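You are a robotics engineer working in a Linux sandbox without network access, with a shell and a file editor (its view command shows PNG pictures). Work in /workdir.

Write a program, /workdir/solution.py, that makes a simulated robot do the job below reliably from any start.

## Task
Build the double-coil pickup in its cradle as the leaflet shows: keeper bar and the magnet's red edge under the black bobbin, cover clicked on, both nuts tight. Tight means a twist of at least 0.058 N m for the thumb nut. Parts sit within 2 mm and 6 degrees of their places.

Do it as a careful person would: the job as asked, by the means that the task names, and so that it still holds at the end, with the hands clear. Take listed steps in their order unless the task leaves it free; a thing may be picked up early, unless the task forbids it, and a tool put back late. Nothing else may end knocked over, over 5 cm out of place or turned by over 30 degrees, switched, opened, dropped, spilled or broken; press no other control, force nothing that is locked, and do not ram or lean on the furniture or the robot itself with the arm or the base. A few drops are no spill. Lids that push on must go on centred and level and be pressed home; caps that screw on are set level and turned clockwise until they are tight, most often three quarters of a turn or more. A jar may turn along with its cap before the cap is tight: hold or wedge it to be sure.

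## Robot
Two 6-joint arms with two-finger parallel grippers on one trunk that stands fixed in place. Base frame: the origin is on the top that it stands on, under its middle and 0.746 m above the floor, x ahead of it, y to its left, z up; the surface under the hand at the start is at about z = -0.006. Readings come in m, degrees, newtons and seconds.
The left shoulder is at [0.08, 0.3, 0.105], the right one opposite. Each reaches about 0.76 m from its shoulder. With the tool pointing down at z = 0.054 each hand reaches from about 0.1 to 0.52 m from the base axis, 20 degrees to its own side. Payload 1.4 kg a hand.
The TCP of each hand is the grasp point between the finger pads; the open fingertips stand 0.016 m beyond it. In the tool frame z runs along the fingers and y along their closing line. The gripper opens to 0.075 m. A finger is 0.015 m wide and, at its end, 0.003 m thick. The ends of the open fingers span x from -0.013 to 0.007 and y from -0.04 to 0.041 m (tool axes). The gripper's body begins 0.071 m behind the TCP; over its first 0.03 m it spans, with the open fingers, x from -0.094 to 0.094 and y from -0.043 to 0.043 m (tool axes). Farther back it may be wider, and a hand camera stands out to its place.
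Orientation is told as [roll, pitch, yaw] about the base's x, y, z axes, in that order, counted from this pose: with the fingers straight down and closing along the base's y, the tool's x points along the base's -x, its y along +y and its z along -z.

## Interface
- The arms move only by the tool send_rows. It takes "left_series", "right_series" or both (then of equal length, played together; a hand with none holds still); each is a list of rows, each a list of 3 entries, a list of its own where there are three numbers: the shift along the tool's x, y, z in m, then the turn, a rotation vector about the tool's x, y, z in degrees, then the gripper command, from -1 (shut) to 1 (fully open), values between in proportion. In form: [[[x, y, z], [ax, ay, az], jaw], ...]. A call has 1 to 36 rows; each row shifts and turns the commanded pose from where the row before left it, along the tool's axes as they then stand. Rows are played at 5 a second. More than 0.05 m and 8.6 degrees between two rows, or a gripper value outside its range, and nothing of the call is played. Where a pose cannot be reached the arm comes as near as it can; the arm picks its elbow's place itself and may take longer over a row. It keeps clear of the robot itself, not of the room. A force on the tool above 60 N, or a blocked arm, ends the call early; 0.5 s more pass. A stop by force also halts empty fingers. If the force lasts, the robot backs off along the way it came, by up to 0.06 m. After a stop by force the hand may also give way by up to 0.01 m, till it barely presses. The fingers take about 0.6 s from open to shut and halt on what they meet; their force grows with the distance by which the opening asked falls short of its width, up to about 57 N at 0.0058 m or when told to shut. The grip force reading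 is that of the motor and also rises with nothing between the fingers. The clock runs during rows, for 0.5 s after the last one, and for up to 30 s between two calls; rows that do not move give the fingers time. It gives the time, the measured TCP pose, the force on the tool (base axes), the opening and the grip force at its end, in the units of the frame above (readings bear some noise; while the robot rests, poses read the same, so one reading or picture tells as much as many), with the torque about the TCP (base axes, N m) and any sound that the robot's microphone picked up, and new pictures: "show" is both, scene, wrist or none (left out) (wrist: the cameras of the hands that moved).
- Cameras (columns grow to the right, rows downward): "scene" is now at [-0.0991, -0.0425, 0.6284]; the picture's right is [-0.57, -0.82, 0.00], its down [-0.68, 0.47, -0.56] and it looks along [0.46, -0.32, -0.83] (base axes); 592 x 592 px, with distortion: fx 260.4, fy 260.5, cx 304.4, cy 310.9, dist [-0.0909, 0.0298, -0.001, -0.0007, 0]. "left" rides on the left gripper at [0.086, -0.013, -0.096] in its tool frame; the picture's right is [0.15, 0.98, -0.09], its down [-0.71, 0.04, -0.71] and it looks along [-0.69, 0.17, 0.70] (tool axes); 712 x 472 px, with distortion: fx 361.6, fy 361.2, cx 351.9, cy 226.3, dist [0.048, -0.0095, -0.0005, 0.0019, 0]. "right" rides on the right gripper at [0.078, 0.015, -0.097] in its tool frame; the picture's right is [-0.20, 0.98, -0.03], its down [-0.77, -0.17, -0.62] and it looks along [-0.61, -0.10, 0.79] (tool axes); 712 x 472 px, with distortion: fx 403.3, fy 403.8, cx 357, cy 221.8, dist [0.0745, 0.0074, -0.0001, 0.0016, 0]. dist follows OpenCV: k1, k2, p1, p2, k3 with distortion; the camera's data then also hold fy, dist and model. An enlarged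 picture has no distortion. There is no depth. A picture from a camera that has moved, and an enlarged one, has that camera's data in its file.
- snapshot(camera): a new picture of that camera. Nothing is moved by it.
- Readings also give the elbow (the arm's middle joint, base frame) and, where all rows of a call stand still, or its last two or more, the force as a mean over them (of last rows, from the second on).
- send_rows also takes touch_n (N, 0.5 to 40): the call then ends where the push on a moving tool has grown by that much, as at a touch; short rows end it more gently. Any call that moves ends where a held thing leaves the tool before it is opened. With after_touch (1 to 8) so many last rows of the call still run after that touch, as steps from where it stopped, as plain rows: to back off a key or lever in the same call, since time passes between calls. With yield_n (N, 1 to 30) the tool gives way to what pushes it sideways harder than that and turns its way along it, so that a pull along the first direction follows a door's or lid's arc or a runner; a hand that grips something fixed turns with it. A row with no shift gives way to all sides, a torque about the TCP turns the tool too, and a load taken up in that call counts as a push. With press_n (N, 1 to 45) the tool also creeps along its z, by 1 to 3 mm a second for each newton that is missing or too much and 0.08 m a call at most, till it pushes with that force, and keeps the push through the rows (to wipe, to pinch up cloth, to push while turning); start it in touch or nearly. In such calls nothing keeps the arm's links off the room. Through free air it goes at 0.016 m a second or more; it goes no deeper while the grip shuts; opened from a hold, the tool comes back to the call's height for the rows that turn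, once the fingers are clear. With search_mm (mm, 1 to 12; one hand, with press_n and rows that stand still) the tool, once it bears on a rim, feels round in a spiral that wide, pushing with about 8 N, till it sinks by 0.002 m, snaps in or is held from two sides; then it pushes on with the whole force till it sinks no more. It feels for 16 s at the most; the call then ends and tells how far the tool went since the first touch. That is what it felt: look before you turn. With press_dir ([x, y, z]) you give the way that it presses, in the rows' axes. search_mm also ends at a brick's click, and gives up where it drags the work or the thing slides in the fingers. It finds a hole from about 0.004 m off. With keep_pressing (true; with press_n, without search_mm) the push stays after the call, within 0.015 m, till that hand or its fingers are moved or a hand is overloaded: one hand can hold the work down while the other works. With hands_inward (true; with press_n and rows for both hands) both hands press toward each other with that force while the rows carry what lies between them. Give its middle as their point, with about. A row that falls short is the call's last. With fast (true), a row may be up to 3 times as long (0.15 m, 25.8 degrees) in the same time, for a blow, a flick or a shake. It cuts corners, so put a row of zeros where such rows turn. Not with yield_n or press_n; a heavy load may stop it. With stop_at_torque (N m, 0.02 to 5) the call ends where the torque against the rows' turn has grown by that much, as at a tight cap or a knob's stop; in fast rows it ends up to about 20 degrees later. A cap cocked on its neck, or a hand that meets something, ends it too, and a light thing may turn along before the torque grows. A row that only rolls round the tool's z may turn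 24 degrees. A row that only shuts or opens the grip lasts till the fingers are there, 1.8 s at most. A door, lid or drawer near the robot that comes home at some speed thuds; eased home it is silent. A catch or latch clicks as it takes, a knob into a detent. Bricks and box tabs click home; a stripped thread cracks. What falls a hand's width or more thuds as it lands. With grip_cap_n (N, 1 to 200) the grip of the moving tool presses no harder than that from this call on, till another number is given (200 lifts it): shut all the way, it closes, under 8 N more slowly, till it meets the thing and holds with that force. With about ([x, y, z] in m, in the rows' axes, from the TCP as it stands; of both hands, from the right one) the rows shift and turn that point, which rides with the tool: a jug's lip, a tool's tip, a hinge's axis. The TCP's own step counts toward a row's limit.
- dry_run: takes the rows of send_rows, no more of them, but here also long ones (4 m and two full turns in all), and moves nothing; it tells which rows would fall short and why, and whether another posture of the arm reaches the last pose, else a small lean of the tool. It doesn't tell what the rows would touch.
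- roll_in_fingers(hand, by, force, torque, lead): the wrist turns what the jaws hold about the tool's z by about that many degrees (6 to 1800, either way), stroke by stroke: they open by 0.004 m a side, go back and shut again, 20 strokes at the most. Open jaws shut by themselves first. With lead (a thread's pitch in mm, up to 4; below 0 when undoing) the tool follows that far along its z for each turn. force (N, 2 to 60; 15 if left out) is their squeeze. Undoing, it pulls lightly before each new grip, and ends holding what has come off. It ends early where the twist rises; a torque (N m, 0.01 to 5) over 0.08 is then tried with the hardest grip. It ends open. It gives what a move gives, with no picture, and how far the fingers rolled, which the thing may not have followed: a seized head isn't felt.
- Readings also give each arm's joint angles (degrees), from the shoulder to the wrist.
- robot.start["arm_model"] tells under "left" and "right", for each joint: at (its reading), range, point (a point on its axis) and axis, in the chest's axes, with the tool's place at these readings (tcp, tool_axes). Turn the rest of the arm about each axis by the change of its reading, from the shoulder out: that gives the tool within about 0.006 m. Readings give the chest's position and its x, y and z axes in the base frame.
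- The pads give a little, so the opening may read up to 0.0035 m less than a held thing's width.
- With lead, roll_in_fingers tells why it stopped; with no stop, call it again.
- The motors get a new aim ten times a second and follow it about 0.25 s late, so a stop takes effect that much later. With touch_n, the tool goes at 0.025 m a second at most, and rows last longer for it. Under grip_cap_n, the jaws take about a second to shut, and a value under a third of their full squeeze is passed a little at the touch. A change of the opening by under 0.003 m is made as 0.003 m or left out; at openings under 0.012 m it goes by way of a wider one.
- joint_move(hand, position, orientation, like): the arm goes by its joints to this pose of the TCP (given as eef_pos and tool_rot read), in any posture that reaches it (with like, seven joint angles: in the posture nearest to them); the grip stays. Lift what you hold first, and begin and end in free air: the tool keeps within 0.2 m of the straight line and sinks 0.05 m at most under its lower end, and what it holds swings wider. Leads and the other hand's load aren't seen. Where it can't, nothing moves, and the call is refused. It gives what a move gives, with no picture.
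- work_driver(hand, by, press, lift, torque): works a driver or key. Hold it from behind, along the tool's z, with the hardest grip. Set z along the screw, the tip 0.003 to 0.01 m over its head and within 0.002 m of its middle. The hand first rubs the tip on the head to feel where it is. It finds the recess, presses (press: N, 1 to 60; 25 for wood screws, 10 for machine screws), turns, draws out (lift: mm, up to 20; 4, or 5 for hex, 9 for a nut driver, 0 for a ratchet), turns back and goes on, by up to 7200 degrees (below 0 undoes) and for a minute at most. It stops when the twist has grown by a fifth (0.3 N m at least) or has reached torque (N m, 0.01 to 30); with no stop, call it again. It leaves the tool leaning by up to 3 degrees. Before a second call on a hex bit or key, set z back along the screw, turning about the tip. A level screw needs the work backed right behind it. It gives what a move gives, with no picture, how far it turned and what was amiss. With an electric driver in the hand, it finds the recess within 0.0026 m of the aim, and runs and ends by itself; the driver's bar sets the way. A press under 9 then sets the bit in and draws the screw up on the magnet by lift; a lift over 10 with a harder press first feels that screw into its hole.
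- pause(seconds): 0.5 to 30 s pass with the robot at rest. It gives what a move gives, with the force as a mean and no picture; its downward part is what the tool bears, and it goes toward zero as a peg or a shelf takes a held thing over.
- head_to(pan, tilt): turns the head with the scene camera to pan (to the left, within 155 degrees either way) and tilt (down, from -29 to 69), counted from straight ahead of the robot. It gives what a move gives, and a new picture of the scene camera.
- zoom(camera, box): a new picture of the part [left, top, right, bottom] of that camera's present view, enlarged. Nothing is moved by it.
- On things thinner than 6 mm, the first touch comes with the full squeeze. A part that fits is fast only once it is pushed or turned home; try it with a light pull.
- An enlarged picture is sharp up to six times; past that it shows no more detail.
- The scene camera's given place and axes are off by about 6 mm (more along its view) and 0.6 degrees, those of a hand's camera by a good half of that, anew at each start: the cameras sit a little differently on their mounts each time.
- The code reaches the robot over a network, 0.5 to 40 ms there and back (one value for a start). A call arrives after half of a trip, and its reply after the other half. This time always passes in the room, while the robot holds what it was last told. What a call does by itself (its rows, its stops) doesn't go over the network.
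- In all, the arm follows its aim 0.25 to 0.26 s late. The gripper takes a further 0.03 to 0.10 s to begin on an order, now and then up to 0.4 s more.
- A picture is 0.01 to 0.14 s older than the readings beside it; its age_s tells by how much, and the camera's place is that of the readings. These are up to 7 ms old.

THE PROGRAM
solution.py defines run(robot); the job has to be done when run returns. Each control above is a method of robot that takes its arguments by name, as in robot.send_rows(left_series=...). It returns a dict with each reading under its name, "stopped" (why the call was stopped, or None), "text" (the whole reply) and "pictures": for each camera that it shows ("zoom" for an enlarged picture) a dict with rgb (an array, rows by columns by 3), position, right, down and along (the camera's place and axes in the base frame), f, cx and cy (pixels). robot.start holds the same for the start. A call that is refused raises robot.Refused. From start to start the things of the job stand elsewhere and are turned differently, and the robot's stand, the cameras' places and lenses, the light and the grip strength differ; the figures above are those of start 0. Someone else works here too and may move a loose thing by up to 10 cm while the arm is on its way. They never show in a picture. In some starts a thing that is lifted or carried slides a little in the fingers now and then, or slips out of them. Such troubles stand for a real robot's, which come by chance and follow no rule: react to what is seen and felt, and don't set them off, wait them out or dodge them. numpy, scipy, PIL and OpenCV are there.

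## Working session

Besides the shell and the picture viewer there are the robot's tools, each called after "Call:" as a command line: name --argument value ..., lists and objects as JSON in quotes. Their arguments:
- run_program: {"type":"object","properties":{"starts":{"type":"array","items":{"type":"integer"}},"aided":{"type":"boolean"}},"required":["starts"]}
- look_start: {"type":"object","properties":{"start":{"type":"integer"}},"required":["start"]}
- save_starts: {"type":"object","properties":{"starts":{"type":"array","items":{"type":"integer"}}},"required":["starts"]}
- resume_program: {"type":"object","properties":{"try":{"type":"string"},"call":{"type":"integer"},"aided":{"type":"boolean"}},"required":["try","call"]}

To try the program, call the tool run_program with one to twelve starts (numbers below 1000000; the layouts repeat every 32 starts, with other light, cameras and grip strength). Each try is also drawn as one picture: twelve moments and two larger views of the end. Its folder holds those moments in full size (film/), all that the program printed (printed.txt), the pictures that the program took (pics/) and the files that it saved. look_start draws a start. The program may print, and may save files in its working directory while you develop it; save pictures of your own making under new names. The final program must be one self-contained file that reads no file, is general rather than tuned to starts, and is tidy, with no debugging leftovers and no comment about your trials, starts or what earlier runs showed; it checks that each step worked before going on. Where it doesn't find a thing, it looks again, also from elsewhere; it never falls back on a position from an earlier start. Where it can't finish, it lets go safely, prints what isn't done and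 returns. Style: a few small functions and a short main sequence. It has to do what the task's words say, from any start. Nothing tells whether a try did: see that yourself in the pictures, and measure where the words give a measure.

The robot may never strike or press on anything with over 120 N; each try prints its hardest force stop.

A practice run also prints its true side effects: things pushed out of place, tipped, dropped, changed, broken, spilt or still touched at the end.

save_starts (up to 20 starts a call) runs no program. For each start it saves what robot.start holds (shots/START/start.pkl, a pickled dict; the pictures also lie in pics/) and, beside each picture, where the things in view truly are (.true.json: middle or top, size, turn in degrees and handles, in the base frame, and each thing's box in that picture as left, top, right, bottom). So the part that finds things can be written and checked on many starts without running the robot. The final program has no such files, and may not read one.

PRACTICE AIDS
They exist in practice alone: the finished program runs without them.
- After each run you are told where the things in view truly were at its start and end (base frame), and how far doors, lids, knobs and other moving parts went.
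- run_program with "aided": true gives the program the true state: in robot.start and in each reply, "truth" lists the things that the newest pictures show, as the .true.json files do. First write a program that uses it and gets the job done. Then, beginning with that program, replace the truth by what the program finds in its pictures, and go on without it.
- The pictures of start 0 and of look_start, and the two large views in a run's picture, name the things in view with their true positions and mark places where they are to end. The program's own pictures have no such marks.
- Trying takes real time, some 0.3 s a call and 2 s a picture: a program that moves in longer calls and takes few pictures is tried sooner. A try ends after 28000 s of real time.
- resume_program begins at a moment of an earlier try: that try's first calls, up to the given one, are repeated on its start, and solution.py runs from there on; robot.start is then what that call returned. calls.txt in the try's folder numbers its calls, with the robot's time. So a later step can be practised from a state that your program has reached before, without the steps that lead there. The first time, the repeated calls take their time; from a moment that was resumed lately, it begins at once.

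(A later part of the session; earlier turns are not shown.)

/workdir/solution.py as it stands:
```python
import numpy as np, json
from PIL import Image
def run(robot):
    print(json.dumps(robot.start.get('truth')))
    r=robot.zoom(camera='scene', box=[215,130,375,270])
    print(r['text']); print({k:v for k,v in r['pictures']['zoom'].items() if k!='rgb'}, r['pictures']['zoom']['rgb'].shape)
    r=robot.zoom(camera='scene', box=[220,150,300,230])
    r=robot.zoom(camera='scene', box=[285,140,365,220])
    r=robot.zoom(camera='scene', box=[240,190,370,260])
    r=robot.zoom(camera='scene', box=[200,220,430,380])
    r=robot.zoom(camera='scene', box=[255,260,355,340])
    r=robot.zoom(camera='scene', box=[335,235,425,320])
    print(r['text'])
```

Call:
save_starts --starts '[16,17,18,19,20,21,22,23,24,25,26,27,28,29,30,31]'

```text
shots/16: start.pkl, pics/000_scene.true.json, pics/000_right.true.json, pics/000_left.true.json
shots/17: start.pkl, pics/000_scene.true.json, pics/000_right.true.json, pics/000_left.true.json
shots/18: start.pkl, pics/000_scene.true.json, pics/000_right.true.json, pics/000_left.true.json
shots/19: start.pkl, pics/000_scene.true.json, pics/000_right.true.json, pics/000_left.true.json
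shots/20: start.pkl, pics/000_scene.true.json, pics/000_right.true.json, pics/000_left.true.json
shots/21: start.pkl, pics/000_scene.true.json, pics/000_right.true.json, pics/000_left.true.json
shots/22: start.pkl, pics/000_scene.true.json, pics/000_right.true.json, pics/000_left.true.json
shots/23: start.pkl, pics/000_scene.true.json, pics/000_right.true.json, pics/000_left.true.json
shots/24: start.pkl, pics/000_scene.true.json, pics/000_right.true.json, pics/000_left.true.json
shots/25: start.pkl, pics/000_scene.true.json, pics/000_right.true.json, pics/000_left.true.json
shots/26: start.pkl, pics/000_scene.true.json, pics/000_right.true.json, pics/000_left.true.json
shots/27: start.pkl, pics/000_scene.true.json, pics/000_right.true.json, pics/000_left.true.json
shots/28: start.pkl, pics/000_scene.true.json, pics/000_right.true.json, pics/000_left.true.json
shots/29: start.pkl, pics/000_scene.true.json, pics/000_right.true.json, pics/000_left.true.json
shots/30: start.pkl, pics/000_scene.true.json, pics/000_right.true.json, pics/000_left.true.json
shots/31: start.pkl, pics/000_scene.true.json, pics/000_right.true.json, pics/000_left.true.json
```

```bash
cd /workdir && ls runs/002_start3 runs/002_start3/pics && cat > mont.py <<'EOF'
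import sys
from PIL import Image
def mont(files,out,cols=3,scale=1):
    ims=[Image.open(f).convert('RGB') if isinstance(f,str) else Image.fromarray(f) for f in files]
    w=max(i.width for i in ims);h=max(i.height for i in ims)
    rows=(len(ims)+cols-1)//cols
    W=Image.new('RGB',(w*cols,h*rows))
    for i,m in enumerate(ims): W.paste(m,((i%cols)*w,(i//cols)*h))
    if scale!=1: W=W.resize((int(W.width*scale),int(W.height*scale)),Image.LANCZOS)
    W.save(out)
if __name__=='__main__':
    mont(sys.argv[4:],sys.argv[1],int(sys.argv[2]),float(sys.argv[3]))
EOF
python3 mont.py tmp/a.png 2 1.3 $(ls runs/002_start3/pics/*zoom*.png | head -4); python3 mont.py tmp/b.png 3 1 $(ls runs/002_start3/pics/*zoom*.png | tail -3)
python3 -c "
import json,pickle
for s in range(32):
    d=pickle.load(open(f'shots/{s}/start.pkl','rb'))
    seen={}
    for c in ['scene','right','left']:
        for t in json.load(open(f'shots/{s}/pics/000_{c}.true.json'))['things']:
            seen[t['name']]=t
    o=f'{s:2d} '
    for n in ['black bobbin','cream bobbin','pickup cover','bar magnet']:
        t=seen.get(n)
        o+=' | '+(('%.2f %5.2f %6.3f y%4d t%3d'%(*t['centre'],t['yaw'],t['tilt'])) if t else 'none'.ljust(28))
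    print(o, [(n,t['tilt']) for n,t in seen.items() if t['tilt'] and n not in ['black bobbin','cream bobbin','pickup cover']])
"
```

```text
runs/002_start3:
calls.txt
film
film.png
pics
printed.txt
solution.py

runs/002_start3/pics:
000_left.json
000_left.png
000_right.json
000_right.png
000_scene.json
000_scene.png
001_zoom.json
001_zoom.png
002_zoom.json
002_zoom.png
003_zoom.json
003_zoom.png
004_zoom.json
004_zoom.png
005_zoom.json
005_zoom.png
006_zoom.json
006_zoom.png
007_zoom.json
007_zoom.png
 0  | 0.17 -0.14  0.011 y  41 t 25 | 0.29 -0.12  0.014 y  50 t  0 | 0.31 -0.52  0.017 y 110 t  0 | 0.32 -0.27  0.017 y  85 t  0 []
 1  | 0.35 -0.12  0.014 y  69 t  0 | 0.08 -0.10  0.000 y-164 t  0 | 0.27 -0.47  0.016 y 178 t  0 | 0.29 -0.24  0.017 y  62 t  0 []
 2  | 0.39 -0.01 -0.004 y-179 t180 | 0.14 -0.10 -0.004 y  -8 t  0 | 0.23 -0.29  0.006 y 103 t 27 | 0.38 -0.17  0.013 y  77 t  0 []
 3  | 0.42 -0.03 -0.001 y  97 t180 | 0.31 -0.04  0.012 y  40 t  0 | 0.23 -0.46  0.008 y  91 t 22 | 0.36 -0.18  0.015 y 101 t  0 []
 4  | 0.41  0.11  0.013 y  42 t  0 | 0.31  0.12  0.013 y-173 t  0 | 0.40 -0.12  0.015 y  70 t  0 | 0.37 -0.03  0.016 y-106 t  0 []
 5  | 0.15 -0.09  0.013 y 124 t  0 | 0.21 -0.04  0.013 y -32 t  0 | 0.30 -0.27  0.016 y  -4 t  0 | 0.29 -0.18  0.016 y -89 t  0 []
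 6  | 0.33  0.13  0.016 y-161 t  0 | 0.15  0.15  0.012 y-153 t 20 | 0.15 -0.10  0.011 y  23 t 12 | 0.34  0.03  0.019 y 120 t  0 []
 7  | 0.20 -0.10  0.012 y-158 t 24 | 0.38 -0.09  0.013 y-107 t  0 | 0.17 -0.49  0.002 y  59 t  0 | 0.36 -0.23  0.016 y 101 t  0 []
 8  | 0.28  0.08  0.019 y  64 t  0 | 0.22  0.12  0.019 y  89 t  0 | 0.18 -0.14  0.015 y  -5 t 12 | 0.36 -0.02  0.022 y  96 t  0 []
 9  | 0.22 -0.09  0.017 y  76 t  0 | 0.34 -0.05  0.017 y  81 t  0 | 0.38 -0.36  0.013 y -99 t 27 | 0.33 -0.21  0.020 y-114 t  0 []
10  | 0.33 -0.09  0.016 y  -5 t  0 | 0.16 -0.06  0.009 y -50 t 16 | 0.29 -0.41  0.018 y 115 t  0 | 0.31 -0.21  0.019 y  80 t  0 []
11  | 0.37  0.19 -0.001 y 112 t 90 | 0.19  0.10  0.010 y-156 t  0 | 0.22 -0.09  0.012 y-126 t  0 | 0.35  0.03  0.013 y -69 t  0 []
12  | 0.51 -0.10 -0.001 y-167 t  0 | 0.29 -0.07  0.013 y   1 t  0 | 0.20 -0.52  0.011 y  82 t 22 | 0.34 -0.21  0.016 y-100 t  0 []
13  | 0.17 -0.05  0.004 y  63 t 90 | 0.28 -0.07  0.015 y -47 t  0 | 0.18 -0.42  0.012 y -76 t 25 | 0.34 -0.18  0.018 y -76 t  0 []
14  | 0.14  0.13  0.004 y -84 t 90 | 0.23  0.20  0.014 y  11 t  0 | 0.17 -0.23  0.003 y  15 t  0 | 0.31  0.06  0.017 y -88 t  0 []
15  | 0.33 -0.11  0.013 y  85 t  0 | 0.16 -0.07  0.009 y-179 t 17 | 0.29 -0.39  0.016 y 120 t  0 | 0.30 -0.22  0.016 y  91 t  0 []
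16  | 0.22  0.04  0.019 y-170 t  0 | 0.38  0.09  0.019 y 173 t  0 | 0.14 -0.13  0.015 y 131 t 11 | 0.34 -0.06  0.023 y -86 t  0 []
17  | 0.24 -0.16  0.021 y  90 t  0 | 0.34 -0.14  0.021 y  73 t  0 | 0.07 -0.54  0.017 y 153 t 12 | 0.31 -0.27  0.024 y-111 t  0 []
18  | 0.30  0.09  0.013 y-122 t  0 | 0.17  0.08  0.008 y  39 t 19 | 0.17 -0.15  0.014 y 154 t 19 | 0.34 -0.05  0.016 y  98 t  0 []
19  | 0.18 -0.06  0.014 y 135 t 23 | 0.36 -0.10  0.017 y 128 t  0 | 0.33 -0.39  0.019 y -69 t  0 | 0.32 -0.22  0.020 y  96 t  0 []
20  | 0.40  0.15 -0.001 y -89 t  0 | 0.12  0.13 -0.001 y   2 t  0 | 0.19 -0.08  0.013 y -38 t 17 | 0.35  0.04  0.017 y  83 t  0 []
21  | 0.14  0.17  0.005 y  92 t  0 | 0.30  0.19  0.020 y -92 t  0 | 0.13 -0.14  0.008 y  66 t  0 | 0.33  0.04  0.023 y -88 t  0 []
22  | 0.29  0.19  0.011 y  93 t  0 | 0.19  0.20  0.012 y -38 t  2 | 0.13 -0.06  0.000 y-137 t  0 | 0.32  0.08  0.014 y -67 t  0 []
23  | 0.20 -0.07  0.013 y-137 t  0 | 0.35 -0.10  0.013 y  48 t  0 | 0.31 -0.39  0.015 y  59 t  0 | 0.33 -0.21  0.015 y  83 t  0 []
24  | 0.39  0.14  0.006 y  55 t 24 | 0.28  0.14 -0.001 y  16 t 90 | 0.23 -0.13  0.009 y-156 t 16 | 0.36  0.00  0.012 y 100 t  0 []
25  | 0.25  0.13  0.016 y -28 t  0 | 0.15  0.13  0.003 y -95 t  0 | 0.19 -0.12  0.014 y-103 t 18 | 0.33  0.04  0.019 y -86 t  0 []
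26  | 0.31 -0.13  0.014 y 101 t  0 | 0.12 -0.15  0.001 y -98 t  0 | 0.36 -0.33  0.017 y-134 t  0 | 0.33 -0.25  0.017 y -95 t  0 []
27  | 0.18  0.09  0.021 y  25 t  0 | 0.30  0.14  0.021 y -38 t  0 | 0.43 -0.15  0.023 y  19 t  0 | 0.35  0.05  0.024 y 107 t  0 []
28  | 0.39  0.08  0.016 y -44 t  0 | 0.24  0.11  0.016 y -90 t  0 | 0.15 -0.05  0.004 y  81 t  0 | 0.36  0.01  0.019 y-100 t  0 []
29  | 0.21  0.05  0.012 y 154 t  0 | 0.39  0.09  0.006 y 126 t 15 | 0.16 -0.21  0.009 y -89 t 26 | 0.32 -0.05  0.015 y -94 t  0 []Traceback (most recent call last):
  File "<string>", line 13, in <module>
    print(o, [(n,t['tilt']) for n,t in seen.items() if t['tilt'] and n not in ['black bobbin','cream bobbin','pickup cover']])
                                                       ~^^^^^^^^
KeyError: 'tilt'
```

View /workdir/tmp/a.png

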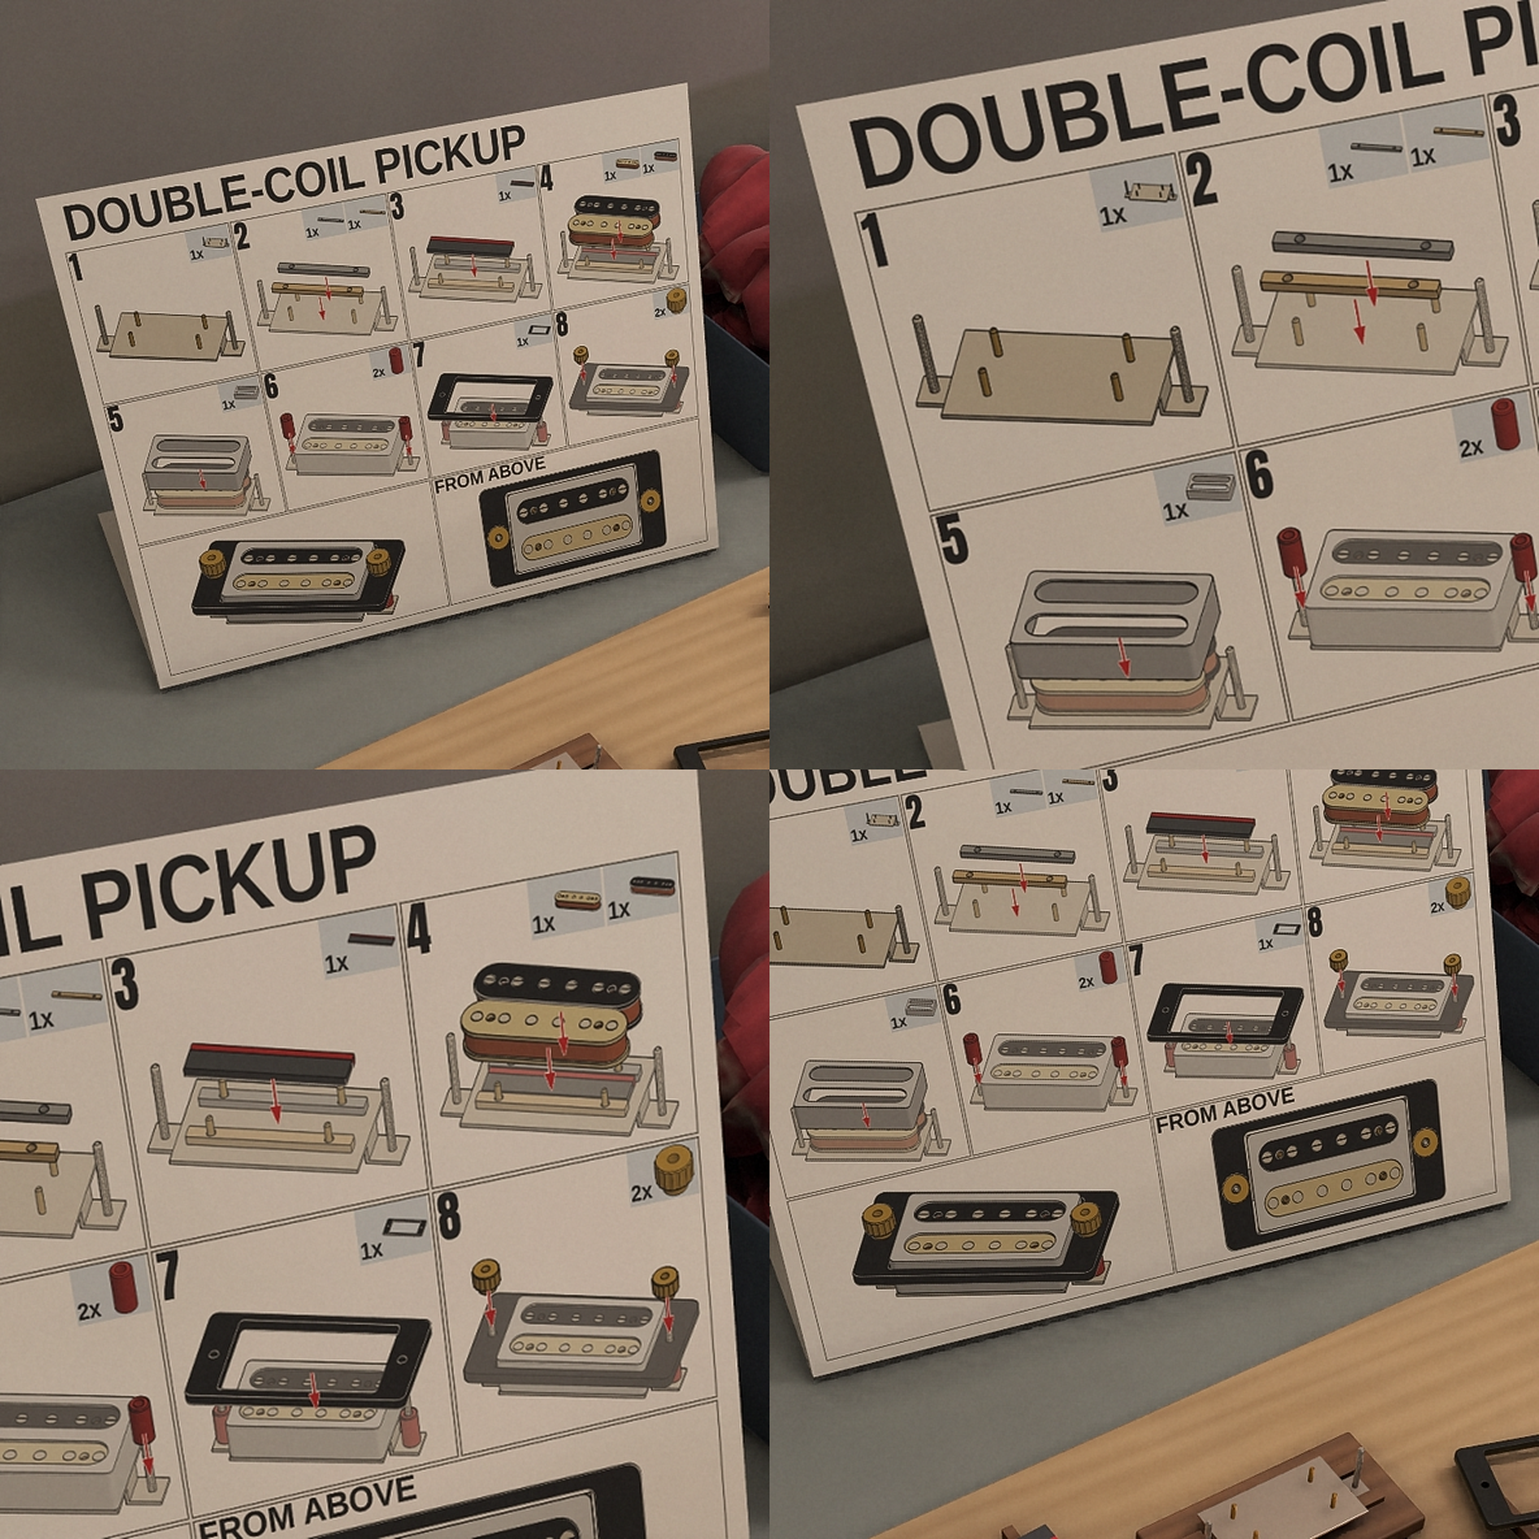

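View /workdir/tmp/b.png

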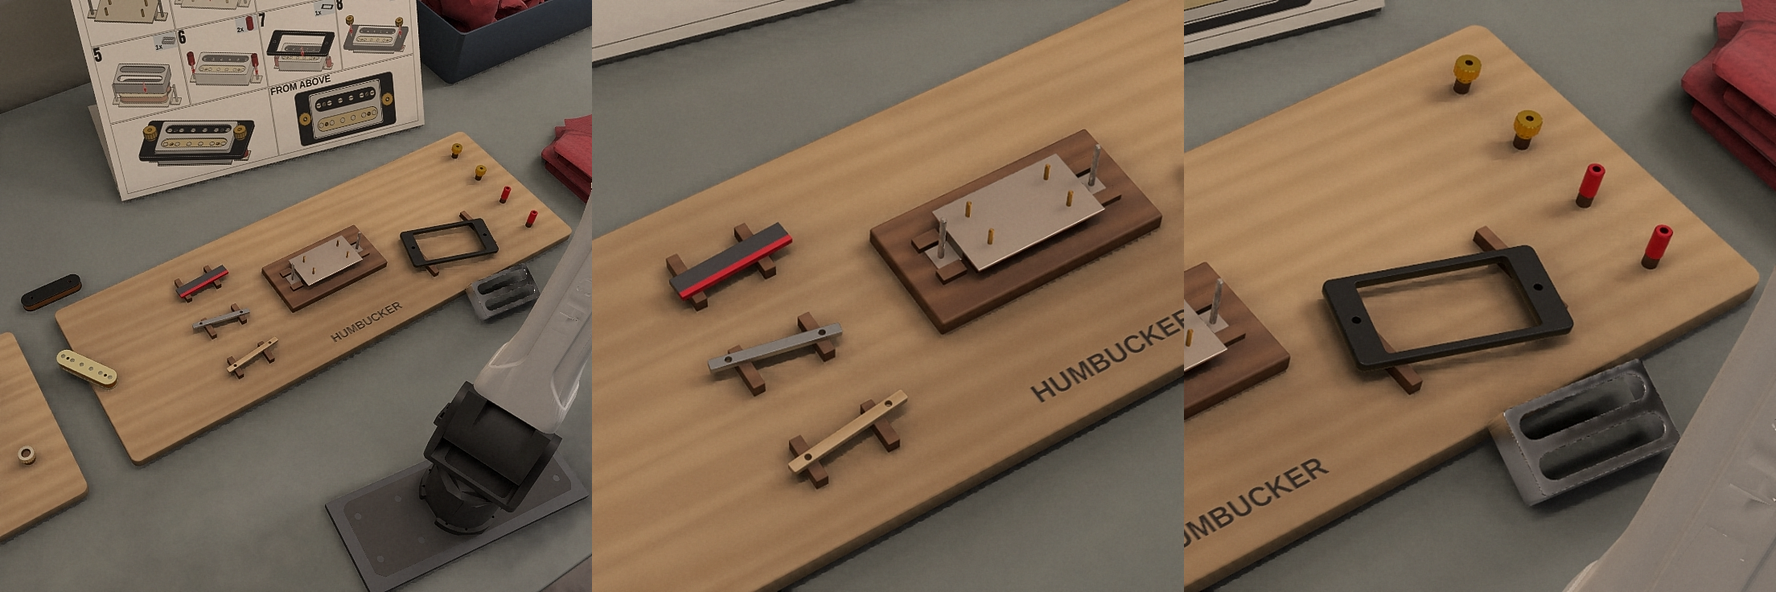

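```bash
cd /workdir && cat > exp_lib.py <<'EOF'
import numpy as np, json, pickle, time, os
from scipy.spatial.transform import Rotation as Ro
R0=np.diag([-1.,1,-1])
def rpy(a): return Ro.from_euler('xyz',a,degrees=True).as_matrix()@R0
LOG=[]
class Arm:
    def __init__(s,robot,h):
        s.r=robot;s.h=h;s.take(robot.start);s.cp=s.p.copy();s.cR=s.R.copy();s.jaw=1
    def take(s,d):
        s.d=d;s.p=np.array(d[s.h+'_eef_pos']);s.R=rpy(d[s.h+'_tool_rot']);s.q=np.array(d[s.h+'_joint angles'])
    def go(s,p=None,R=None,jaw=None,step=0.03,hold=0,n=1,tag='',**kw):
        p=s.cp if p is None else np.array(p,float);R=s.cR if R is None else R
        if jaw is not None:s.jaw=jaw
        rv=Ro.from_matrix(s.cR.T@R).as_rotvec()
        n=int(max(n,np.ceil(np.linalg.norm(p-s.cp)/step),np.ceil(np.degrees(np.linalg.norm(rv))/8)))
        rows=[];Rc=s.cR
        for i in range(n):
            rows.append([(Rc.T@(p-s.cp)/n).tolist(),np.degrees(rv/n).tolist(),s.jaw]);Rc=Rc@Ro.from_rotvec(rv/n).as_matrix()
        rows+=[[[0,0,0],[0,0,0],s.jaw]]*hold
        for i in range(0,len(rows),36):
            d=s.r.send_rows(**{s.h+'_series':rows[i:i+36]},**kw)
        s.cp=p.copy();s.cR=R;s.take(d)
        LOG.append(dict(tag=tag,cp=s.cp,cR=s.cR,d={k:v for k,v in d.items() if k!='pictures'}))
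        e=np.degrees(Ro.from_matrix(s.R@s.cR.T).as_rotvec())
        print(tag,'t',d['t'],'cmd',np.round(s.cp*1000,1),'err',np.round((s.p-s.cp)*1000,1),np.round(e,1),'q',s.q,'F',d[s.h+'_contact_force'],d['stopped'] or '')
        return d
def save(): pickle.dump(LOG,open('log.pkl','wb'))
np.set_printoptions(suppress=True,linewidth=200)
EOF
cat > e.py <<'EOF'
def run(robot):
    print(os.getcwd(), os.path.exists('/workdir/exp_lib.py'), os.cpu_count())
    a=Arm(robot,'right')
    a.go([0.3,-0.45,0.12],rpy([0,0,-20]))
    d=a.go([0.33,-0.31,0.11],rpy([0,0,0]),show='both');print(d['text']);print([k for k in d])
    print([t for t in d['truth'] if 'base' in t['name'] or 'humb' in t['name']])
    a.go([0.33,-0.31,0.11],rpy([0,0,97]),show='wrist')
    a.go([0.33,-0.31,0.07],rpy([0,0,97]),show='both')
    a.go(jaw=-0.85,hold=4,show='wrist')
    robot.zoom(camera='right',box=[178,80,534,316])
    for i in range(3): a.go(tag='zero')
    for ax in range(3):
        for sg in (1,-1):
            for i in range(12):
                a.go(a.cp+sg*np.eye(3)[ax]*0.001,tag='ax%d'%ax)
    print(robot.dry_run(right_series=[[[0,0.3,0],[0,0,0],1],[[0,-0.6,0],[0,0,0],1]]))
    save()
EOF
cat exp_lib.py e.py > solution.py
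```

```text
(no output)
```

Call:
run_program --starts '[3]' --aided true

```text
start 3: the program ran to its end; ended at 64 s after 82 calls; force stops 0; side effects: none; picture: runs/004_start3/film.png
truly, at the start (base frame, m): maple spacer middle [0.259, -0.189, 0.015], turned -76.0 degrees; steel keeper bar middle [0.311, -0.177, 0.015], turned 86.0 degrees; bar magnet middle [0.363, -0.177, 0.015], turned 101.0 degrees; black bobbin middle [0.424, -0.029, -0.001], turned 97.0 degrees; cream bobbin middle [0.309, -0.036, 0.012], turned 40.0 degrees; mounting ring middle [0.305, -0.441, 0.016], turned -101.0 degrees; pickup cover middle [0.23, -0.462, 0.008], turned 91.0 degrees; control plate leaflet middle [0.509, 0.313, 0.117], turned -83.0 degrees; alloy jig middle [0.257, 0.282, 0.016], turned -83.0 degrees; control plate work board middle [0.257, 0.282, 0.007], turned -83.0 degrees; folded red t-shirt middle [0.254, -0.781, 0.023], turned -82.0 degrees; folded red t-shirt middle [0.27, -0.774, 0.002], turned -84.0 degrees; black dome knob middle [0.317, 0.121, 0.023], turned -83.0 degrees; brass control plate middle [0.281, 0.482, 0.015], turned -83.0 degrees; large ring nut middle [0.23, 0.14, 0.017], turned -83.0 degrees; cream dome knob middle [0.324, 0.066, 0.023], turned -83.0 degrees
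truly, at the end (base frame, m): maple spacer middle [0.259, -0.189, 0.015], turned -76.0 degrees; steel keeper bar middle [0.311, -0.177, 0.015], turned 86.0 degrees; bar magnet middle [0.363, -0.177, 0.015], turned 101.0 degrees; black bobbin middle [0.424, -0.029, -0.001], turned 97.0 degrees; cream bobbin middle [0.309, -0.036, 0.012], turned 40.0 degrees; mounting ring middle [0.305, -0.441, 0.016], turned -101.0 degrees; pickup cover middle [0.23, -0.462, 0.008], turned 91.0 degrees; pickup base plate middle [0.331, -0.304, 0.031], turned -83.0 degrees; humbucker work board middle [0.331, -0.304, 0.008], turned -83.0 degrees; control plate leaflet middle [0.509, 0.313, 0.117], turned -83.0 degrees; alloy jig middle [0.257, 0.282, 0.016], turned -83.0 degrees; control plate work board middle [0.257, 0.282, 0.007], turned -83.0 degrees; black dome knob middle [0.317, 0.121, 0.023], turned -83.0 degrees; brass control plate middle [0.281, 0.482, 0.015], turned -83.0 degrees; large ring nut middle [0.23, 0.14, 0.017], turned -83.0 degrees; cream dome knob middle [0.324, 0.066, 0.023], turned -83.0 degrees
st pose from here; it does with the tool turned by [4.0, -30.0, 0.0] degrees about the base axes)", 'truth': [{'name': 'maple spacer', 'centre': [0.259, -0.189, 0.015], 'size': [0.06, 0.005, 0.003], 'yaw': -76.0, 'tilt': 0, 'foot_top_z': [0.014, 0.017]}, {'name': 'steel keeper bar', 'centre': [0.311, -0.177, 0.015], 'size': [0.06, 0.005, 0.003], 'yaw': 86.0, 'tilt': 0, 'foot_top_z': [0.014, 0.017]}, {'name': 'bar magnet', 'centre': [0.363, -0.177, 0.015], 'size': [0.058, 0.012, 0.003], 'yaw': 101.0, 'tilt': 0, 'foot_top_z': [0.014, 0.017]}, {'name': 'black bobbin', 'centre': [0.424, -0.029, -0.001], 'size': [0.065, 0.017, 0.011], 'yaw': 97.0, 'tilt': 180, 'foot_top_z':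 [-0.007, 0.004]}, {'name': 'cream bobbin', 'centre': [0.309, -0.036, 0.012], 'size': [0.065, 0.017, 0.011], 'yaw': 40.0, 'tilt': 0, 'foot_top_z': [0.007, 0.018]}, {'name': 'mounting ring', 'centre': [0.305, -0.441, 0.016], 'size': [0.097, 0.048, 0.005], 'yaw': -101.0, 'tilt': 0, 'foot_top_z': [0.014, 0.018]}, {'name': 'pickup cover', 'centre': [0.23, -0.462, 0.008], 'size': [0.068, 0.039, 0.016], 'yaw': 91.0, 'tilt': 22, 'foot_top_z': [-0.007, 0.022]}, {'name': 'pickup base plate', 'centre': [0.331, -0.304, 0.031], 'size': [0.092, 0.039, 0.028], 'yaw': -83.0, 'tilt': 0, 'foot_top_z': [0.016, 0.045]}, {'name': 'humbucker work board', 'centre': [0.331, -0.304, 0.008], 'size': [0.543, 0.194, 0.03], 'yaw': -83.0, 'tilt': 0, 'foot_top_z': [-0.007, 0.023]}, {'name': 'control plate leaflet', 'centre': [0.509, 0.313, 0.117], 'size': [0.393, 0.18, 0.248], 'yaw': -83.0, 'tilt': 0, 'foot_top_z': [-0.007, 0.242]}, {'name': 'alloy jig', 'centre': [0.257, 0.282, 0.016], 'size': [0.177, 0.069, 0.019], 'yaw': -83.0, 'tilt': 0, 'foot_top_z': [0.007, 0.026]}, {'name': 'control plate work board', 'centre': [0.257, 0.282, 0.007], 'size': [0.55, 0.197, 0.028], 'yaw': -83.0, 'tilt': 0, 'foot_top_z': [-0.007, 0.021]}, {'name': 'black dome knob', 'centre': [0.317, 0.121, 0.023], 'size': [0.02, 0.019, 0.018], 'yaw': -83.0, 'tilt': 0, 'foot_top_z': [0.014, 0.032]}, {'name': 'brass control plate', 'centre': [0.281, 0.482, 0.015], 'size': [0.153, 0.035, 0.002], 'yaw': -83.0, 'tilt': 0, 'foot_top_z': [0.014, 0.016]}, {'name': 'large ring nut', 'centre': [0.23, 0.14, 0.017], 'size': [0.019, 0.018, 0.006], 'yaw': -83.0, 'tilt': 0, 'foot_top_z': [0.014, 0.02]}, {'name': 'cream dome knob', 'centre': [0.324, 0.066, 0.023], 'size': [0.02, 0.019, 0.018], 'yaw': -83.0, 'tilt': 0, 'foot_top_z': [0.014, 0.032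]}], 'pictures': {}}
```

Call:
look_start --start 8

```text
t: 0.0
left_eef_pos: [0.3959, 0.2963, 0.1167]
left_tool_rot: [-0.3, 1.0, 0.0]
left_contact_force: [0.2, 0.6, -0.4]
left_ft_torque: [-0.04, 0.01, -0.01]
left_gripper_width: 0.075
left_finger_force: 0.0
left_joint angles: [0.4, 25.1, 0.0, 75.9, 80.0, 89.7, 0.4]
left_elbow: [0.192, 0.299, 0.3438]
right_eef_pos: [0.3966, -0.2963, 0.1213]
right_tool_rot: [0.3, 1.5, 0.0]
right_contact_force: [0.4, 0.3, 0.2]
right_ft_torque: [-0.01, 0.02, -0.02]
right_gripper_width: 0.075
right_finger_force: 0.0
right_joint angles: [0.4, 26.0, 0.0, 73.7, 81.8, 89.7, 0.4]
right_elbow: [0.196, -0.2989, 0.342]
chest position: [0.0, 0.0001, 0.1052]
chest axes: [[1.0, 0.0, 0.0], [0.0, 1.0, 0.0], [0.0, 0.0, 1.0]]
head pan, tilt: [-15.5, 56.8]
pictures: runs/005_start8/pics/000_scene.png, runs/005_start8/pics/000_right.png, runs/005_start8/pics/000_left.png
```

```bash
cd /workdir && cut -c1-230 runs/004_start3/printed.txt | sed 's/  */ /g' | grep -v '^left' | cut -c1-170; ls runs/004_start3 runs/004_start3/pics; python3 mont.py tmp/a.png 2 1 $(ls runs/004_start3/pics/*right.png runs/004_start3/pics/*zoom.png | tail -5)
```

```text
/workdir/runs/004_start3 True 2
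 t 2.0 cmd [ 300. -450. 120.] err [-1.4 -1.5 -2. ] [-0.1 0.1 0.2] q [-30.6 11.8 0. 93.2 75.1 90.1 -10.8] F [3.7, -2.6, 1.7] 
 t 3.5 cmd [ 330. -310. 110.] err [-2. -0.3 -0.1] [ 0.1 0.2 -0.2] q [-2. 9. 0. 98.4 72.9 89.9 -1.8] F [-1.1, 0.0, 0.7] 
t: 3.5
right_eef_pos: [0.328, -0.3103, 0.1099]
right_tool_rot: [0.1, 0.2, -0.2]
right_contact_force: [-1.1, 0.0, 0.7]
right_ft_torque: [-0.04, 0.0, 0.03]
right_gripper_width: 0.0749
right_finger_force: 0.1
right_joint angles: [-2.0, 9.0, 0.0, 98.4, 72.9, 89.9, -1.8]
right_elbow: [0.1211, -0.3019, 0.3661]
right joints allow a turn about the tool's z of: [120.0, -120.0]
chest position: [-0.0, -0.0001, 0.1049]
chest axes: [[1.0, 0.0, 0.0], [0.0, 1.0, 0.0], [0.0, 0.0, 1.0]]
head pan, tilt: [-23.4, 54.5]
['stopped', 'text', 't', 'left_eef_pos', 'left_tool_rot', 'left_contact_force', 'left_ft_torque', 'left_gripper_width', 'left_finger_force', 'left_joint angles', 'left_el
[{'name': 'thumb nut', 'centre': [0.381, -0.532, 0.018], 'size': [0.012, 0.011, 0.01], 'yaw': -99.0, 'tilt': 0, 'foot_top_z': [0.014, 0.023]}, {'name': 'thumb nut', 'cent
 t 6.6 cmd [ 330. -310. 110.] err [-0.6 -0.7 -0.8] [ 0.1 0.2 -0.6] q [ 7.1 -0.9 0. 109.2 71.9 89.9 -89.3] F [-2.3, 0.8, -1.5] 
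 t 7.6 cmd [ 330. -310. 70.] err [-0.5 1.5 1.6] [ 0. -0.3 -0.1] q [ 7.6 0. 0. 116.9 62.9 90. -89.3] F [0.7, -0.8, 2.1] 
 t 9.5 cmd [ 330. -310. 70.] err [-0.9 1.5 0. ] [ 0. -0.2 -0.1] q [ 7.6 0. 0. 117.3 62.6 90. -89.3] F [-0.2, 0.1, 0.5] 
zero t 10.3 cmd [ 330. -310. 70.] err [-0.9 1.5 0. ] [ 0. -0.2 -0.1] q [ 7.6 0. 0. 117.3 62.6 90. -89.3] F [-1.7, -1.0, 0.7] 
zero t 11.0 cmd [ 330. -310. 70.] err [-0.9 1.5 0. ] [ 0. -0.2 -0.1] q [ 7.6 0. 0. 117.3 62.6 90. -89.3] F [-0.3, -1.7, 0.7] 
zero t 11.8 cmd [ 330. -310. 70.] err [-0.9 1.5 0. ] [ 0. -0.2 -0.1] q [ 7.6 0. 0. 117.3 62.6 90. -89.3] F [-0.6, -1.5, 0.0] 
ax0 t 12.5 cmd [ 331. -310. 70.] err [-2.2 0.8 0. ] [ 0. -0.2 -0.2] q [ 7.4 0. 0. 117.2 62.6 90. -89.4] F [-3.3, -1.3, -1.1] 
ax0 t 13.2 cmd [ 332. -310. 70.] err [-2.4 0.8 -0.5] [ 0. -0.1 -0.2] q [ 7.4 0.2 0. 117.1 62.6 90. -89.4] F [-2.6, -0.4, -0.3] 
ax0 t 13.9 cmd [ 333. -310. 70.] err [-1.9 0.8 0. ] [ 0. -0.2 -0.2] q [ 7.4 0.4 0. 116.8 62.6 90. -89.4] F [-4.3, -0.5, -2.0] 
ax0 t 14.7 cmd [ 334. -310. 70.] err [-2. 0.9 -0.1] [ 0. -0.2 -0.3] q [ 7.4 0.7 0. 116.6 62.6 90. -89.4] F [-2.4, 0.5, -0.8] 
ax0 t 15.4 cmd [ 335. -310. 70.] err [-2.7 0.4 -0.3] [ 0. -0.1 -0.2] q [ 7.2 0.8 0. 116.5 62.6 90. -89.5] F [-2.2, 0.2, -1.0] 
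ax0 t 16.1 cmd [ 336. -310. 70.] err [-1.4 1.7 0.2] [ 0. -0.3 -0.1] q [ 7.4 1. 0. 116.1 62.5 90. -89.5] F [-5.1, -1.0, -1.7] 
ax0 t 16.8 cmd [ 337. -310. 70.] err [-2.4 0.9 0.2] [ 0. -0.2 -0.2] q [ 7.3 1.1 0. 116.1 62.6 90. -89.5] F [-1.3, -0.8, 0.0] 
ax0 t 17.6 cmd [ 338. -310. 70.] err [-1.5 0.8 -0.2] [ 0. -0.2 -0.2] q [ 7.3 1.6 0. 115.6 62.6 90. -89.5] F [-2.1, -0.1, -1.1] 
ax0 t 18.3 cmd [ 339. -310. 70.] err [-2.5 0.8 -0.2] [ 0. -0.2 -0.2] q [ 7.3 1.6 0. 115.7 62.6 90. -89.5] F [-1.1, -0.5, 0.4] 
ax0 t 19.0 cmd [ 340. -310. 70.] err [-1.9 0.7 -0.6] [ 0. -0.1 -0.2] q [ 7.2 2. 0. 115.3 62.5 90. -89.6] F [-1.3, 0.2, -0.2] 
ax0 t 19.8 cmd [ 341. -310. 70.] err [-1.8 0.9 -0.5] [ 0. -0.1 -0.2] q [ 7.2 2.2 0. 115. 62.6 90. -89.6] F [-5.9, -1.0, -2.7] 
ax0 t 20.5 cmd [ 342. -310. 70.] err [-1.8 0.1 -0.7] [ 0. -0.2 -0.2] q [ 7. 2.4 0. 114.9 62.5 90. -89.7] F [-1.8, 0.5, -0.5] 
ax0 t 21.2 cmd [ 341. -310. 70.] err [-0.8 0.4 -0.6] [ 0. -0.2 -0.2] q [ 7.1 2.3 0. 114.9 62.5 90. -89.7] F [0.5, 0.6, 1.2] 
ax0 t 21.9 cmd [ 340. -310. 70.] err [ 0.2 0.4 -0.6] [ 0. -0.2 -0.2] q [ 7.1 2.4 0. 114.9 62.5 90. -89.7] F [0.4, 0.9, 1.0] 
ax0 t 22.7 cmd [ 339. -310. 70.] err [ 0.9 0.3 -0.7] [ 0. -0.2 -0.2] q [ 7.1 2.3 0. 114.9 62.5 90. -89.7] F [1.5, 0.1, -0.5] 
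ax0 t 23.4 cmd [ 338. -310. 70.] err [0.4 0.4 0. ] [ 0. -0.2 -0.2] q [ 7.1 2. 0. 115.2 62.7 90. -89.7] F [1.0, 0.3, -1.1] 
ax0 t 24.1 cmd [ 337. -310. 70.] err [ 1.3 0.1 -0.5] [ 0. -0.2 -0.2] q [ 7.1 2. 0. 115.3 62.6 90. -89.7] F [1.5, 0.1, 0.3] 
ax0 t 24.9 cmd [ 336. -310. 70.] err [ 0.8 0.4 -0.6] [ 0. -0.1 -0.2] q [ 7.1 1.8 0. 115.6 62.6 90. -89.7] F [1.3, 0.1, 0.0] 
ax0 t 25.6 cmd [ 335. -310. 70.] err [0.9 0.2 0.2] [ 0. -0.2 -0.2] q [ 7.1 1.4 0. 115.8 62.6 90. -89.7] F [1.4, 0.1, 0.3] 
ax0 t 26.3 cmd [ 334. -310. 70.] err [ 0.6 0.2 -0.2] [ 0. -0.2 -0.1] q [ 7.2 1.2 0. 116.1 62.6 90. -89.7] F [1.6, 0.4, 1.2] 
ax0 t 27.0 cmd [ 333. -310. 70.] err [ 0.1 -0.1 -0.4] [ 0. -0.1 -0.1] q [ 7.2 0.9 0. 116.4 62.6 90. -89.7] F [1.2, 0.4, 0.4] 
ax0 t 27.9 cmd [ 332. -310. 70.] err [-0.6 -0.3 -0.6] [ 0. 0. -0.2] q [ 7.1 0.6 0. 116.7 62.6 90. -89.7] F [-1.2, 0.1, -1.1] 
ax0 t 28.6 cmd [ 331. -310. 70.] err [ 0.4 -0.2 -0.7] [ 0. 0. -0.1] q [ 7.2 0.6 0. 116.7 62.6 90. -89.7] F [0.2, -0.6, -0.3] 
ax0 t 29.3 cmd [ 330. -310. 70.] err [ 0.9 -0.1 -0.7] [ 0. 0. -0.1] q [ 7.2 0.6 0. 116.8 62.6 90. -89.7] F [1.6, 0.2, 0.7] 
ax1 t 30.1 cmd [ 330. -309. 70.] err [ 0.7 -0.4 -0.6] [ 0. 0. -0.1] q [ 7.3 0.5 0. 116.8 62.7 90. -89.6] F [2.1, -1.1, 0.2] 
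ax1 t 30.8 cmd [ 330. -308. 70.] err [ 0.4 -0.3 -0.6] [-0. 0.1 -0.1] q [ 7.6 0.5 0. 116.9 62.6 90. -89.3] F [4.0, -0.9, 0.8] 
ax1 t 31.5 cmd [ 330. -307. 70.] err [ 0.2 -0.7 -0.9] [-0. 0.1 0. ] q [ 7.7 0.5 0. 116.9 62.6 90. -89.2] F [1.1, -0.1, 0.2] 
ax1 t 32.2 cmd [ 330. -306. 70.] err [ 0.1 -1. -0.9] [-0. 0.1 0. ] q [ 7.9 0.5 0. 116.9 62.6 90. -89.1] F [1.5, -0.3, -0.9] 
ax1 t 33.0 cmd [ 330. -305. 70.] err [ 0.1 -1.2 -0.8] [0. 0. 0.] q [ 8. 0.6 0. 116.9 62.6 90. -88.9] F [1.0, 0.8, 0.1] 
ax1 t 33.7 cmd [ 330. -304. 70.] err [-0.3 -0.7 -0.9] [-0. 0.1 0. ] q [ 8.3 0.6 0. 116.9 62.7 90. -88.6] F [-2.8, -1.5, -2.8] 
ax1 t 34.4 cmd [ 330. -303. 70.] err [-0.2 -0.2 -0.8] [-0. 0.1 -0.1] q [ 8.7 0.6 0. 116.9 62.6 90. -88.2] F [-0.7, -1.5, -0.4] 
ax1 t 35.1 cmd [ 330. -302. 70.] err [-0.3 -0.7 -0.9] [-0. 0.1 -0.1] q [ 8.8 0.6 0. 116.9 62.6 90. -88.1] F [-0.3, -0.9, -0.5] 
ax1 t 35.9 cmd [ 330. -301. 70.] err [-0.4 -1.3 -0.9] [-0. 0.1 -0.1] q [ 8.9 0.6 0. 116.9 62.6 90. -88. ] F [0.0, -1.0, -1.4] 
ax1 t 36.6 cmd [ 330. -300. 70.] err [-0.7 -0.9 -0.9] [-0. 0.1 -0.1] q [ 9.2 0.6 0. 116.8 62.6 90. -87.8] F [-0.2, -0.4, -0.6] 
ax1 t 37.3 cmd [ 330. -299. 70.] err [-1. -1.3 -1.1] [-0. 0.1 -0.2] q [ 9.3 0.6 0. 116.8 62.7 90. -87.5] F [-4.1, -0.7, -2.3] 
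ax1 t 38.1 cmd [ 330. -298. 70.] err [-0.9 -1.1 -0.8] [-0. 0.1 -0.1] q [ 9.6 0.6 0. 116.8 62.6 89.9 -87.4] F [-0.8, -0.6, -0.9] 
ax1 t 38.8 cmd [ 330. -299. 70.] err [-0.9 0. -0.7] [ 0. 0. -0.1] q [ 9.6 0.6 0. 116.8 62.6 89.9 -87.3] F [0.1, -0.4, -0.3] 
ax1 t 39.5 cmd [ 330. -300. 70.] err [-0.9 0.1 -1. ] [-0. 0.1 -0.2] q [ 9.4 0.6 0. 116.8 62.6 90. -87.4] F [-0.9, -0.4, -0.9] 
ax1 t 40.2 cmd [ 330. -301. 70.] err [-0.7 0.5 -0.8] [ 0. 0. -0.2] q [ 9.3 0.5 0. 116.9 62.6 90. -87.6] F [2.4, 0.3, 0.6] 
ax1 t 41.0 cmd [ 330. -302. 70.] err [-0.6 1.2 -0.7] [ 0. 0. -0.1] q [ 9.2 0.5 0. 116.9 62.6 90. -87.7] F [4.3, 0.6, 0.0] 
ax1 t 41.7 cmd [ 330. -303. 70.] err [-0.6 0.6 -0.9] [ 0. 0. -0.2] q [ 8.9 0.5 0. 116.9 62.6 90. -87.9] F [0.8, 0.5, 0.1] 
ax1 t 42.4 cmd [ 330. -304. 70.] err [-0.4 0.4 -0.4] [ 0. -0.1 -0.2] q [ 8.6 0.4 0. 116.9 62.7 90. -88.2] F [1.2, 0.4, 0.8] 
ax1 t 43.1 cmd [ 330. -305. 70.] err [-0.4 1.4 -0.4] [ 0. -0.1 -0.2] q [ 8.6 0.4 0. 116.9 62.6 90. -88.2] F [1.5, 0.6, -0.7] 
ax1 t 43.9 cmd [ 330. -306. 70.] err [-0.5 0.9 -0.4] [ 0. 0. -0.2] q [ 8.3 0.4 0. 116.9 62.7 90. -88.5] F [0.0, 0.7, 0.1] 
ax1 t 44.6 cmd [ 330. -307. 70.] err [-0.3 1. -0.5] [ 0. 0. -0.2] q [ 8.1 0.4 0. 116.9 62.6 90. -88.7] F [1.7, 0.9, 0.2] 
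ax1 t 45.3 cmd [ 330. -308. 70.] err [ 0.1 0.4 -0.7] [ 0. 0. -0.2] q [ 7.7 0.4 0. 116.9 62.6 90. -89.1] F [1.3, 1.0, -0.4] 
ax1 t 46.1 cmd [ 330. -309. 70.] err [-0.2 0.2 -0.4] [ 0. 0. -0.2] q [ 7.5 0.3 0. 116.9 62.7 90. -89.3] F [1.4, 0.4, 0.8] 
ax1 t 46.8 cmd [ 330. -310. 70.] err [ 0. 0.8 -0.5] [ 0. 0. -0.2] q [ 7.4 0.4 0. 117. 62.6 90. -89.4] F [0.8, 1.0, 0.3] 
ax2 t 47.5 cmd [ 330. -310. 71.] err [-0.1 0.4 -1.4] [ 0. 0. -0.2] q [ 7.3 0.4 0. 116.9 62.7 90. -89.5] F [-0.1, 0.3, 0.0] 
ax2 t 48.2 cmd [ 330. -310. 72.] err [-0.6 0.6 -2.3] [-0. 0.1 -0.2] q [ 7.4 0.4 0. 116.9 62.8 90. -89.5] F [0.3, 0.3, -0.7] 
ax2 t 49.0 cmd [ 330. -310. 73.] err [-1.2 0.6 -2.5] [-0. 0.2 -0.1] q [ 7.4 0.3 0. 116.8 63.1 90. -89.5] F [-0.3, 0.0, -2.0] 
ax2 t 49.7 cmd [ 330. -310. 74.] err [-0.8 0.4 -2.8] [-0. 0.2 -0.2] q [ 7.4 0.3 0. 116.7 63.2 90. -89.5] F [-0.5, -0.1, -1.3] 
ax2 t 50.4 cmd [ 330. -310. 75.] err [-1.5 0.1 -3.4] [-0. 0.3 -0.2] q [ 7.3 0.2 0. 116.6 63.5 90. -89.5] F [-1.0, 0.0, -1.2] 
ax2 t 51.2 cmd [ 330. -310. 76.] err [-1.4 0.3 -3. ] [-0. 0.3 -0.2] q [ 7.3 0.2 0. 116.4 63.7 90. -89.5] F [-0.4, 0.4, -0.3] 
ax2 t 51.9 cmd [ 330. -310. 77.] err [-1.4 0.2 -3.3] [-0. 0.3 -0.2] q [ 7.3 0.2 0. 116.2 63.9 90. -89.5] F [0.1, -0.1, -3.7] 
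ax2 t 52.6 cmd [ 330. -310. 78.] err [-1.3 0.3 -2.8] [-0. 0.3 -0.2] q [ 7.3 0.1 0. 115.9 64.3 90. -89.5] F [0.6, 0.3, -0.4] 
ax2 t 53.3 cmd [ 330. -310. 79.] err [-1.3 0.3 -2.3] [-0. 0.3 -0.2] q [ 7.3 0. 0. 115.7 64.6 90. -89.5] F [-0.3, 1.6, -1.9] 
ax2 t 54.1 cmd [ 330. -310. 80.] err [-1. 0.3 -2.9] [-0. 0.2 -0.2] q [ 7.3 0. 0. 115.5 64.7 90. -89.5] F [0.7, 0.2, -1.3] 
ax2 t 54.8 cmd [ 330. -310. 81.] err [-1. 0.5 -2.7] [-0. 0.2 -0.1] q [ 7.4 -0.1 0. 115.4 64.9 90. -89.5] F [-0.7, -0.2, -1.7] 
ax2 t 55.5 cmd [ 330. -310. 82.] err [-1.4 0.6 -3.2] [-0. 0.2 -0.1] q [ 7.4 -0.2 0. 115.4 65.1 90. -89.5] F [0.3, 0.0, -0.9] 
ax2 t 56.3 cmd [ 330. -310. 81.] err [-1.3 0.3 -2.3] [-0. 0.2 -0.1] q [ 7.3 -0.2 0. 115.4 65. 90. -89.5] F [0.1, 0.3, -1.8] 
ax2 t 57.0 cmd [ 330. -310. 80.] err [-1.2 0.2 -1.3] [-0. 0.2 -0.1] q [ 7.3 -0.2 0. 115.4 65. 90. -89.5] F [0.1, 0.3, 0.2] 
ax2 t 57.7 cmd [ 330. -310. 79.] err [-0.9 0.4 -0.3] [-0. 0.1 -0.1] q [ 7.4 -0.2 0. 115.4 64.9 90. -89.5] F [2.2, 1.4, 0.2] 
ax2 t 58.4 cmd [ 330. -310. 78.] err [-1. 0.6 -0.9] [-0. 0.1 -0.1] q [ 7.3 -0.2 0. 115.7 64.5 90. -89.5] F [1.4, 0.9, 1.6] 
ax2 t 59.2 cmd [ 330. -310. 77.] err [-1.1 0.6 -0.3] [-0. 0.1 -0.1] q [ 7.3 -0.2 0. 115.9 64.4 90. -89.5] F [0.5, 0.7, 0.7] 
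ax2 t 59.9 cmd [ 330. -310. 76.] err [-1.2 0.6 -0.4] [-0. 0.1 -0.1] q [ 7.4 -0.2 0. 116.1 64.2 90. -89.6] F [-2.0, 0.2, -0.1] 
ax2 t 60.6 cmd [ 330. -310. 75.] err [-0.8 0.2 0.6] [ 0. 0. -0.1] q [ 7.3 -0.2 0. 116.1 64. 90. -89.6] F [0.6, 0.1, 1.3] 
ax2 t 61.4 cmd [ 330. -310. 74.] err [-1.1 0.2 0.8] [ 0. -0.1 -0.1] q [ 7.3 -0.2 0. 116.3 63.8 90. -89.6] F [0.3, -0.1, 0.0] 
ax2 t 62.1 cmd [ 330. -310. 73.] err [-0.9 0.5 1.1] [ 0. -0.1 -0.1] q [ 7.4 -0.2 0. 116.4 63.6 90. -89.6] F [0.7, 0.9, -0.3] 
ax2 t 62.8 cmd [ 330. -310. 72.] err [-0.1 0.6 1.4] [ 0. -0.2 -0.1] q [ 7.3 0. 0. 116.4 63.4 90. -89.6] F [0.2, 0.6, 2.3] 
ax2 t 63.5 cmd [ 330. -310. 71.] err [0.5 0.6 1.4] [ 0. -0.3 -0.1] q [ 7.3 0.1 0. 116.6 63. 90. -89.6] F [-0.7, 0.4, 0.5] 
ax2 t 64.3 cmd [ 330. -310. 70.] err [0.5 0.1 2.2] [ 0. -0.3 -0.1] q [ 7.2 0.1 0. 116.7 63. 90. -89.6] F [1.2, 0.1, 0.9] 
{'stopped': None, 'text': "right hand would fall short: row 1, 2 (row 1: the arm would meet the robot's body; short by 0.125 m and 0.0 degrees; no clear posture reaches t
runs/004_start3:
calls.txt
film
film.png
log.pkl
pics
printed.txt
solution.py

runs/004_start3/pics:
000_left.json
000_left.png
000_right.json
000_right.png
000_scene.json
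000_scene.png
002_right.json
002_right.png
002_scene.json
002_scene.png
003_right.json
003_right.png
004_right.json
004_right.png
004_scene.json
004_scene.png
005_right.json
005_right.png
006_zoom.json
006_zoom.png
```

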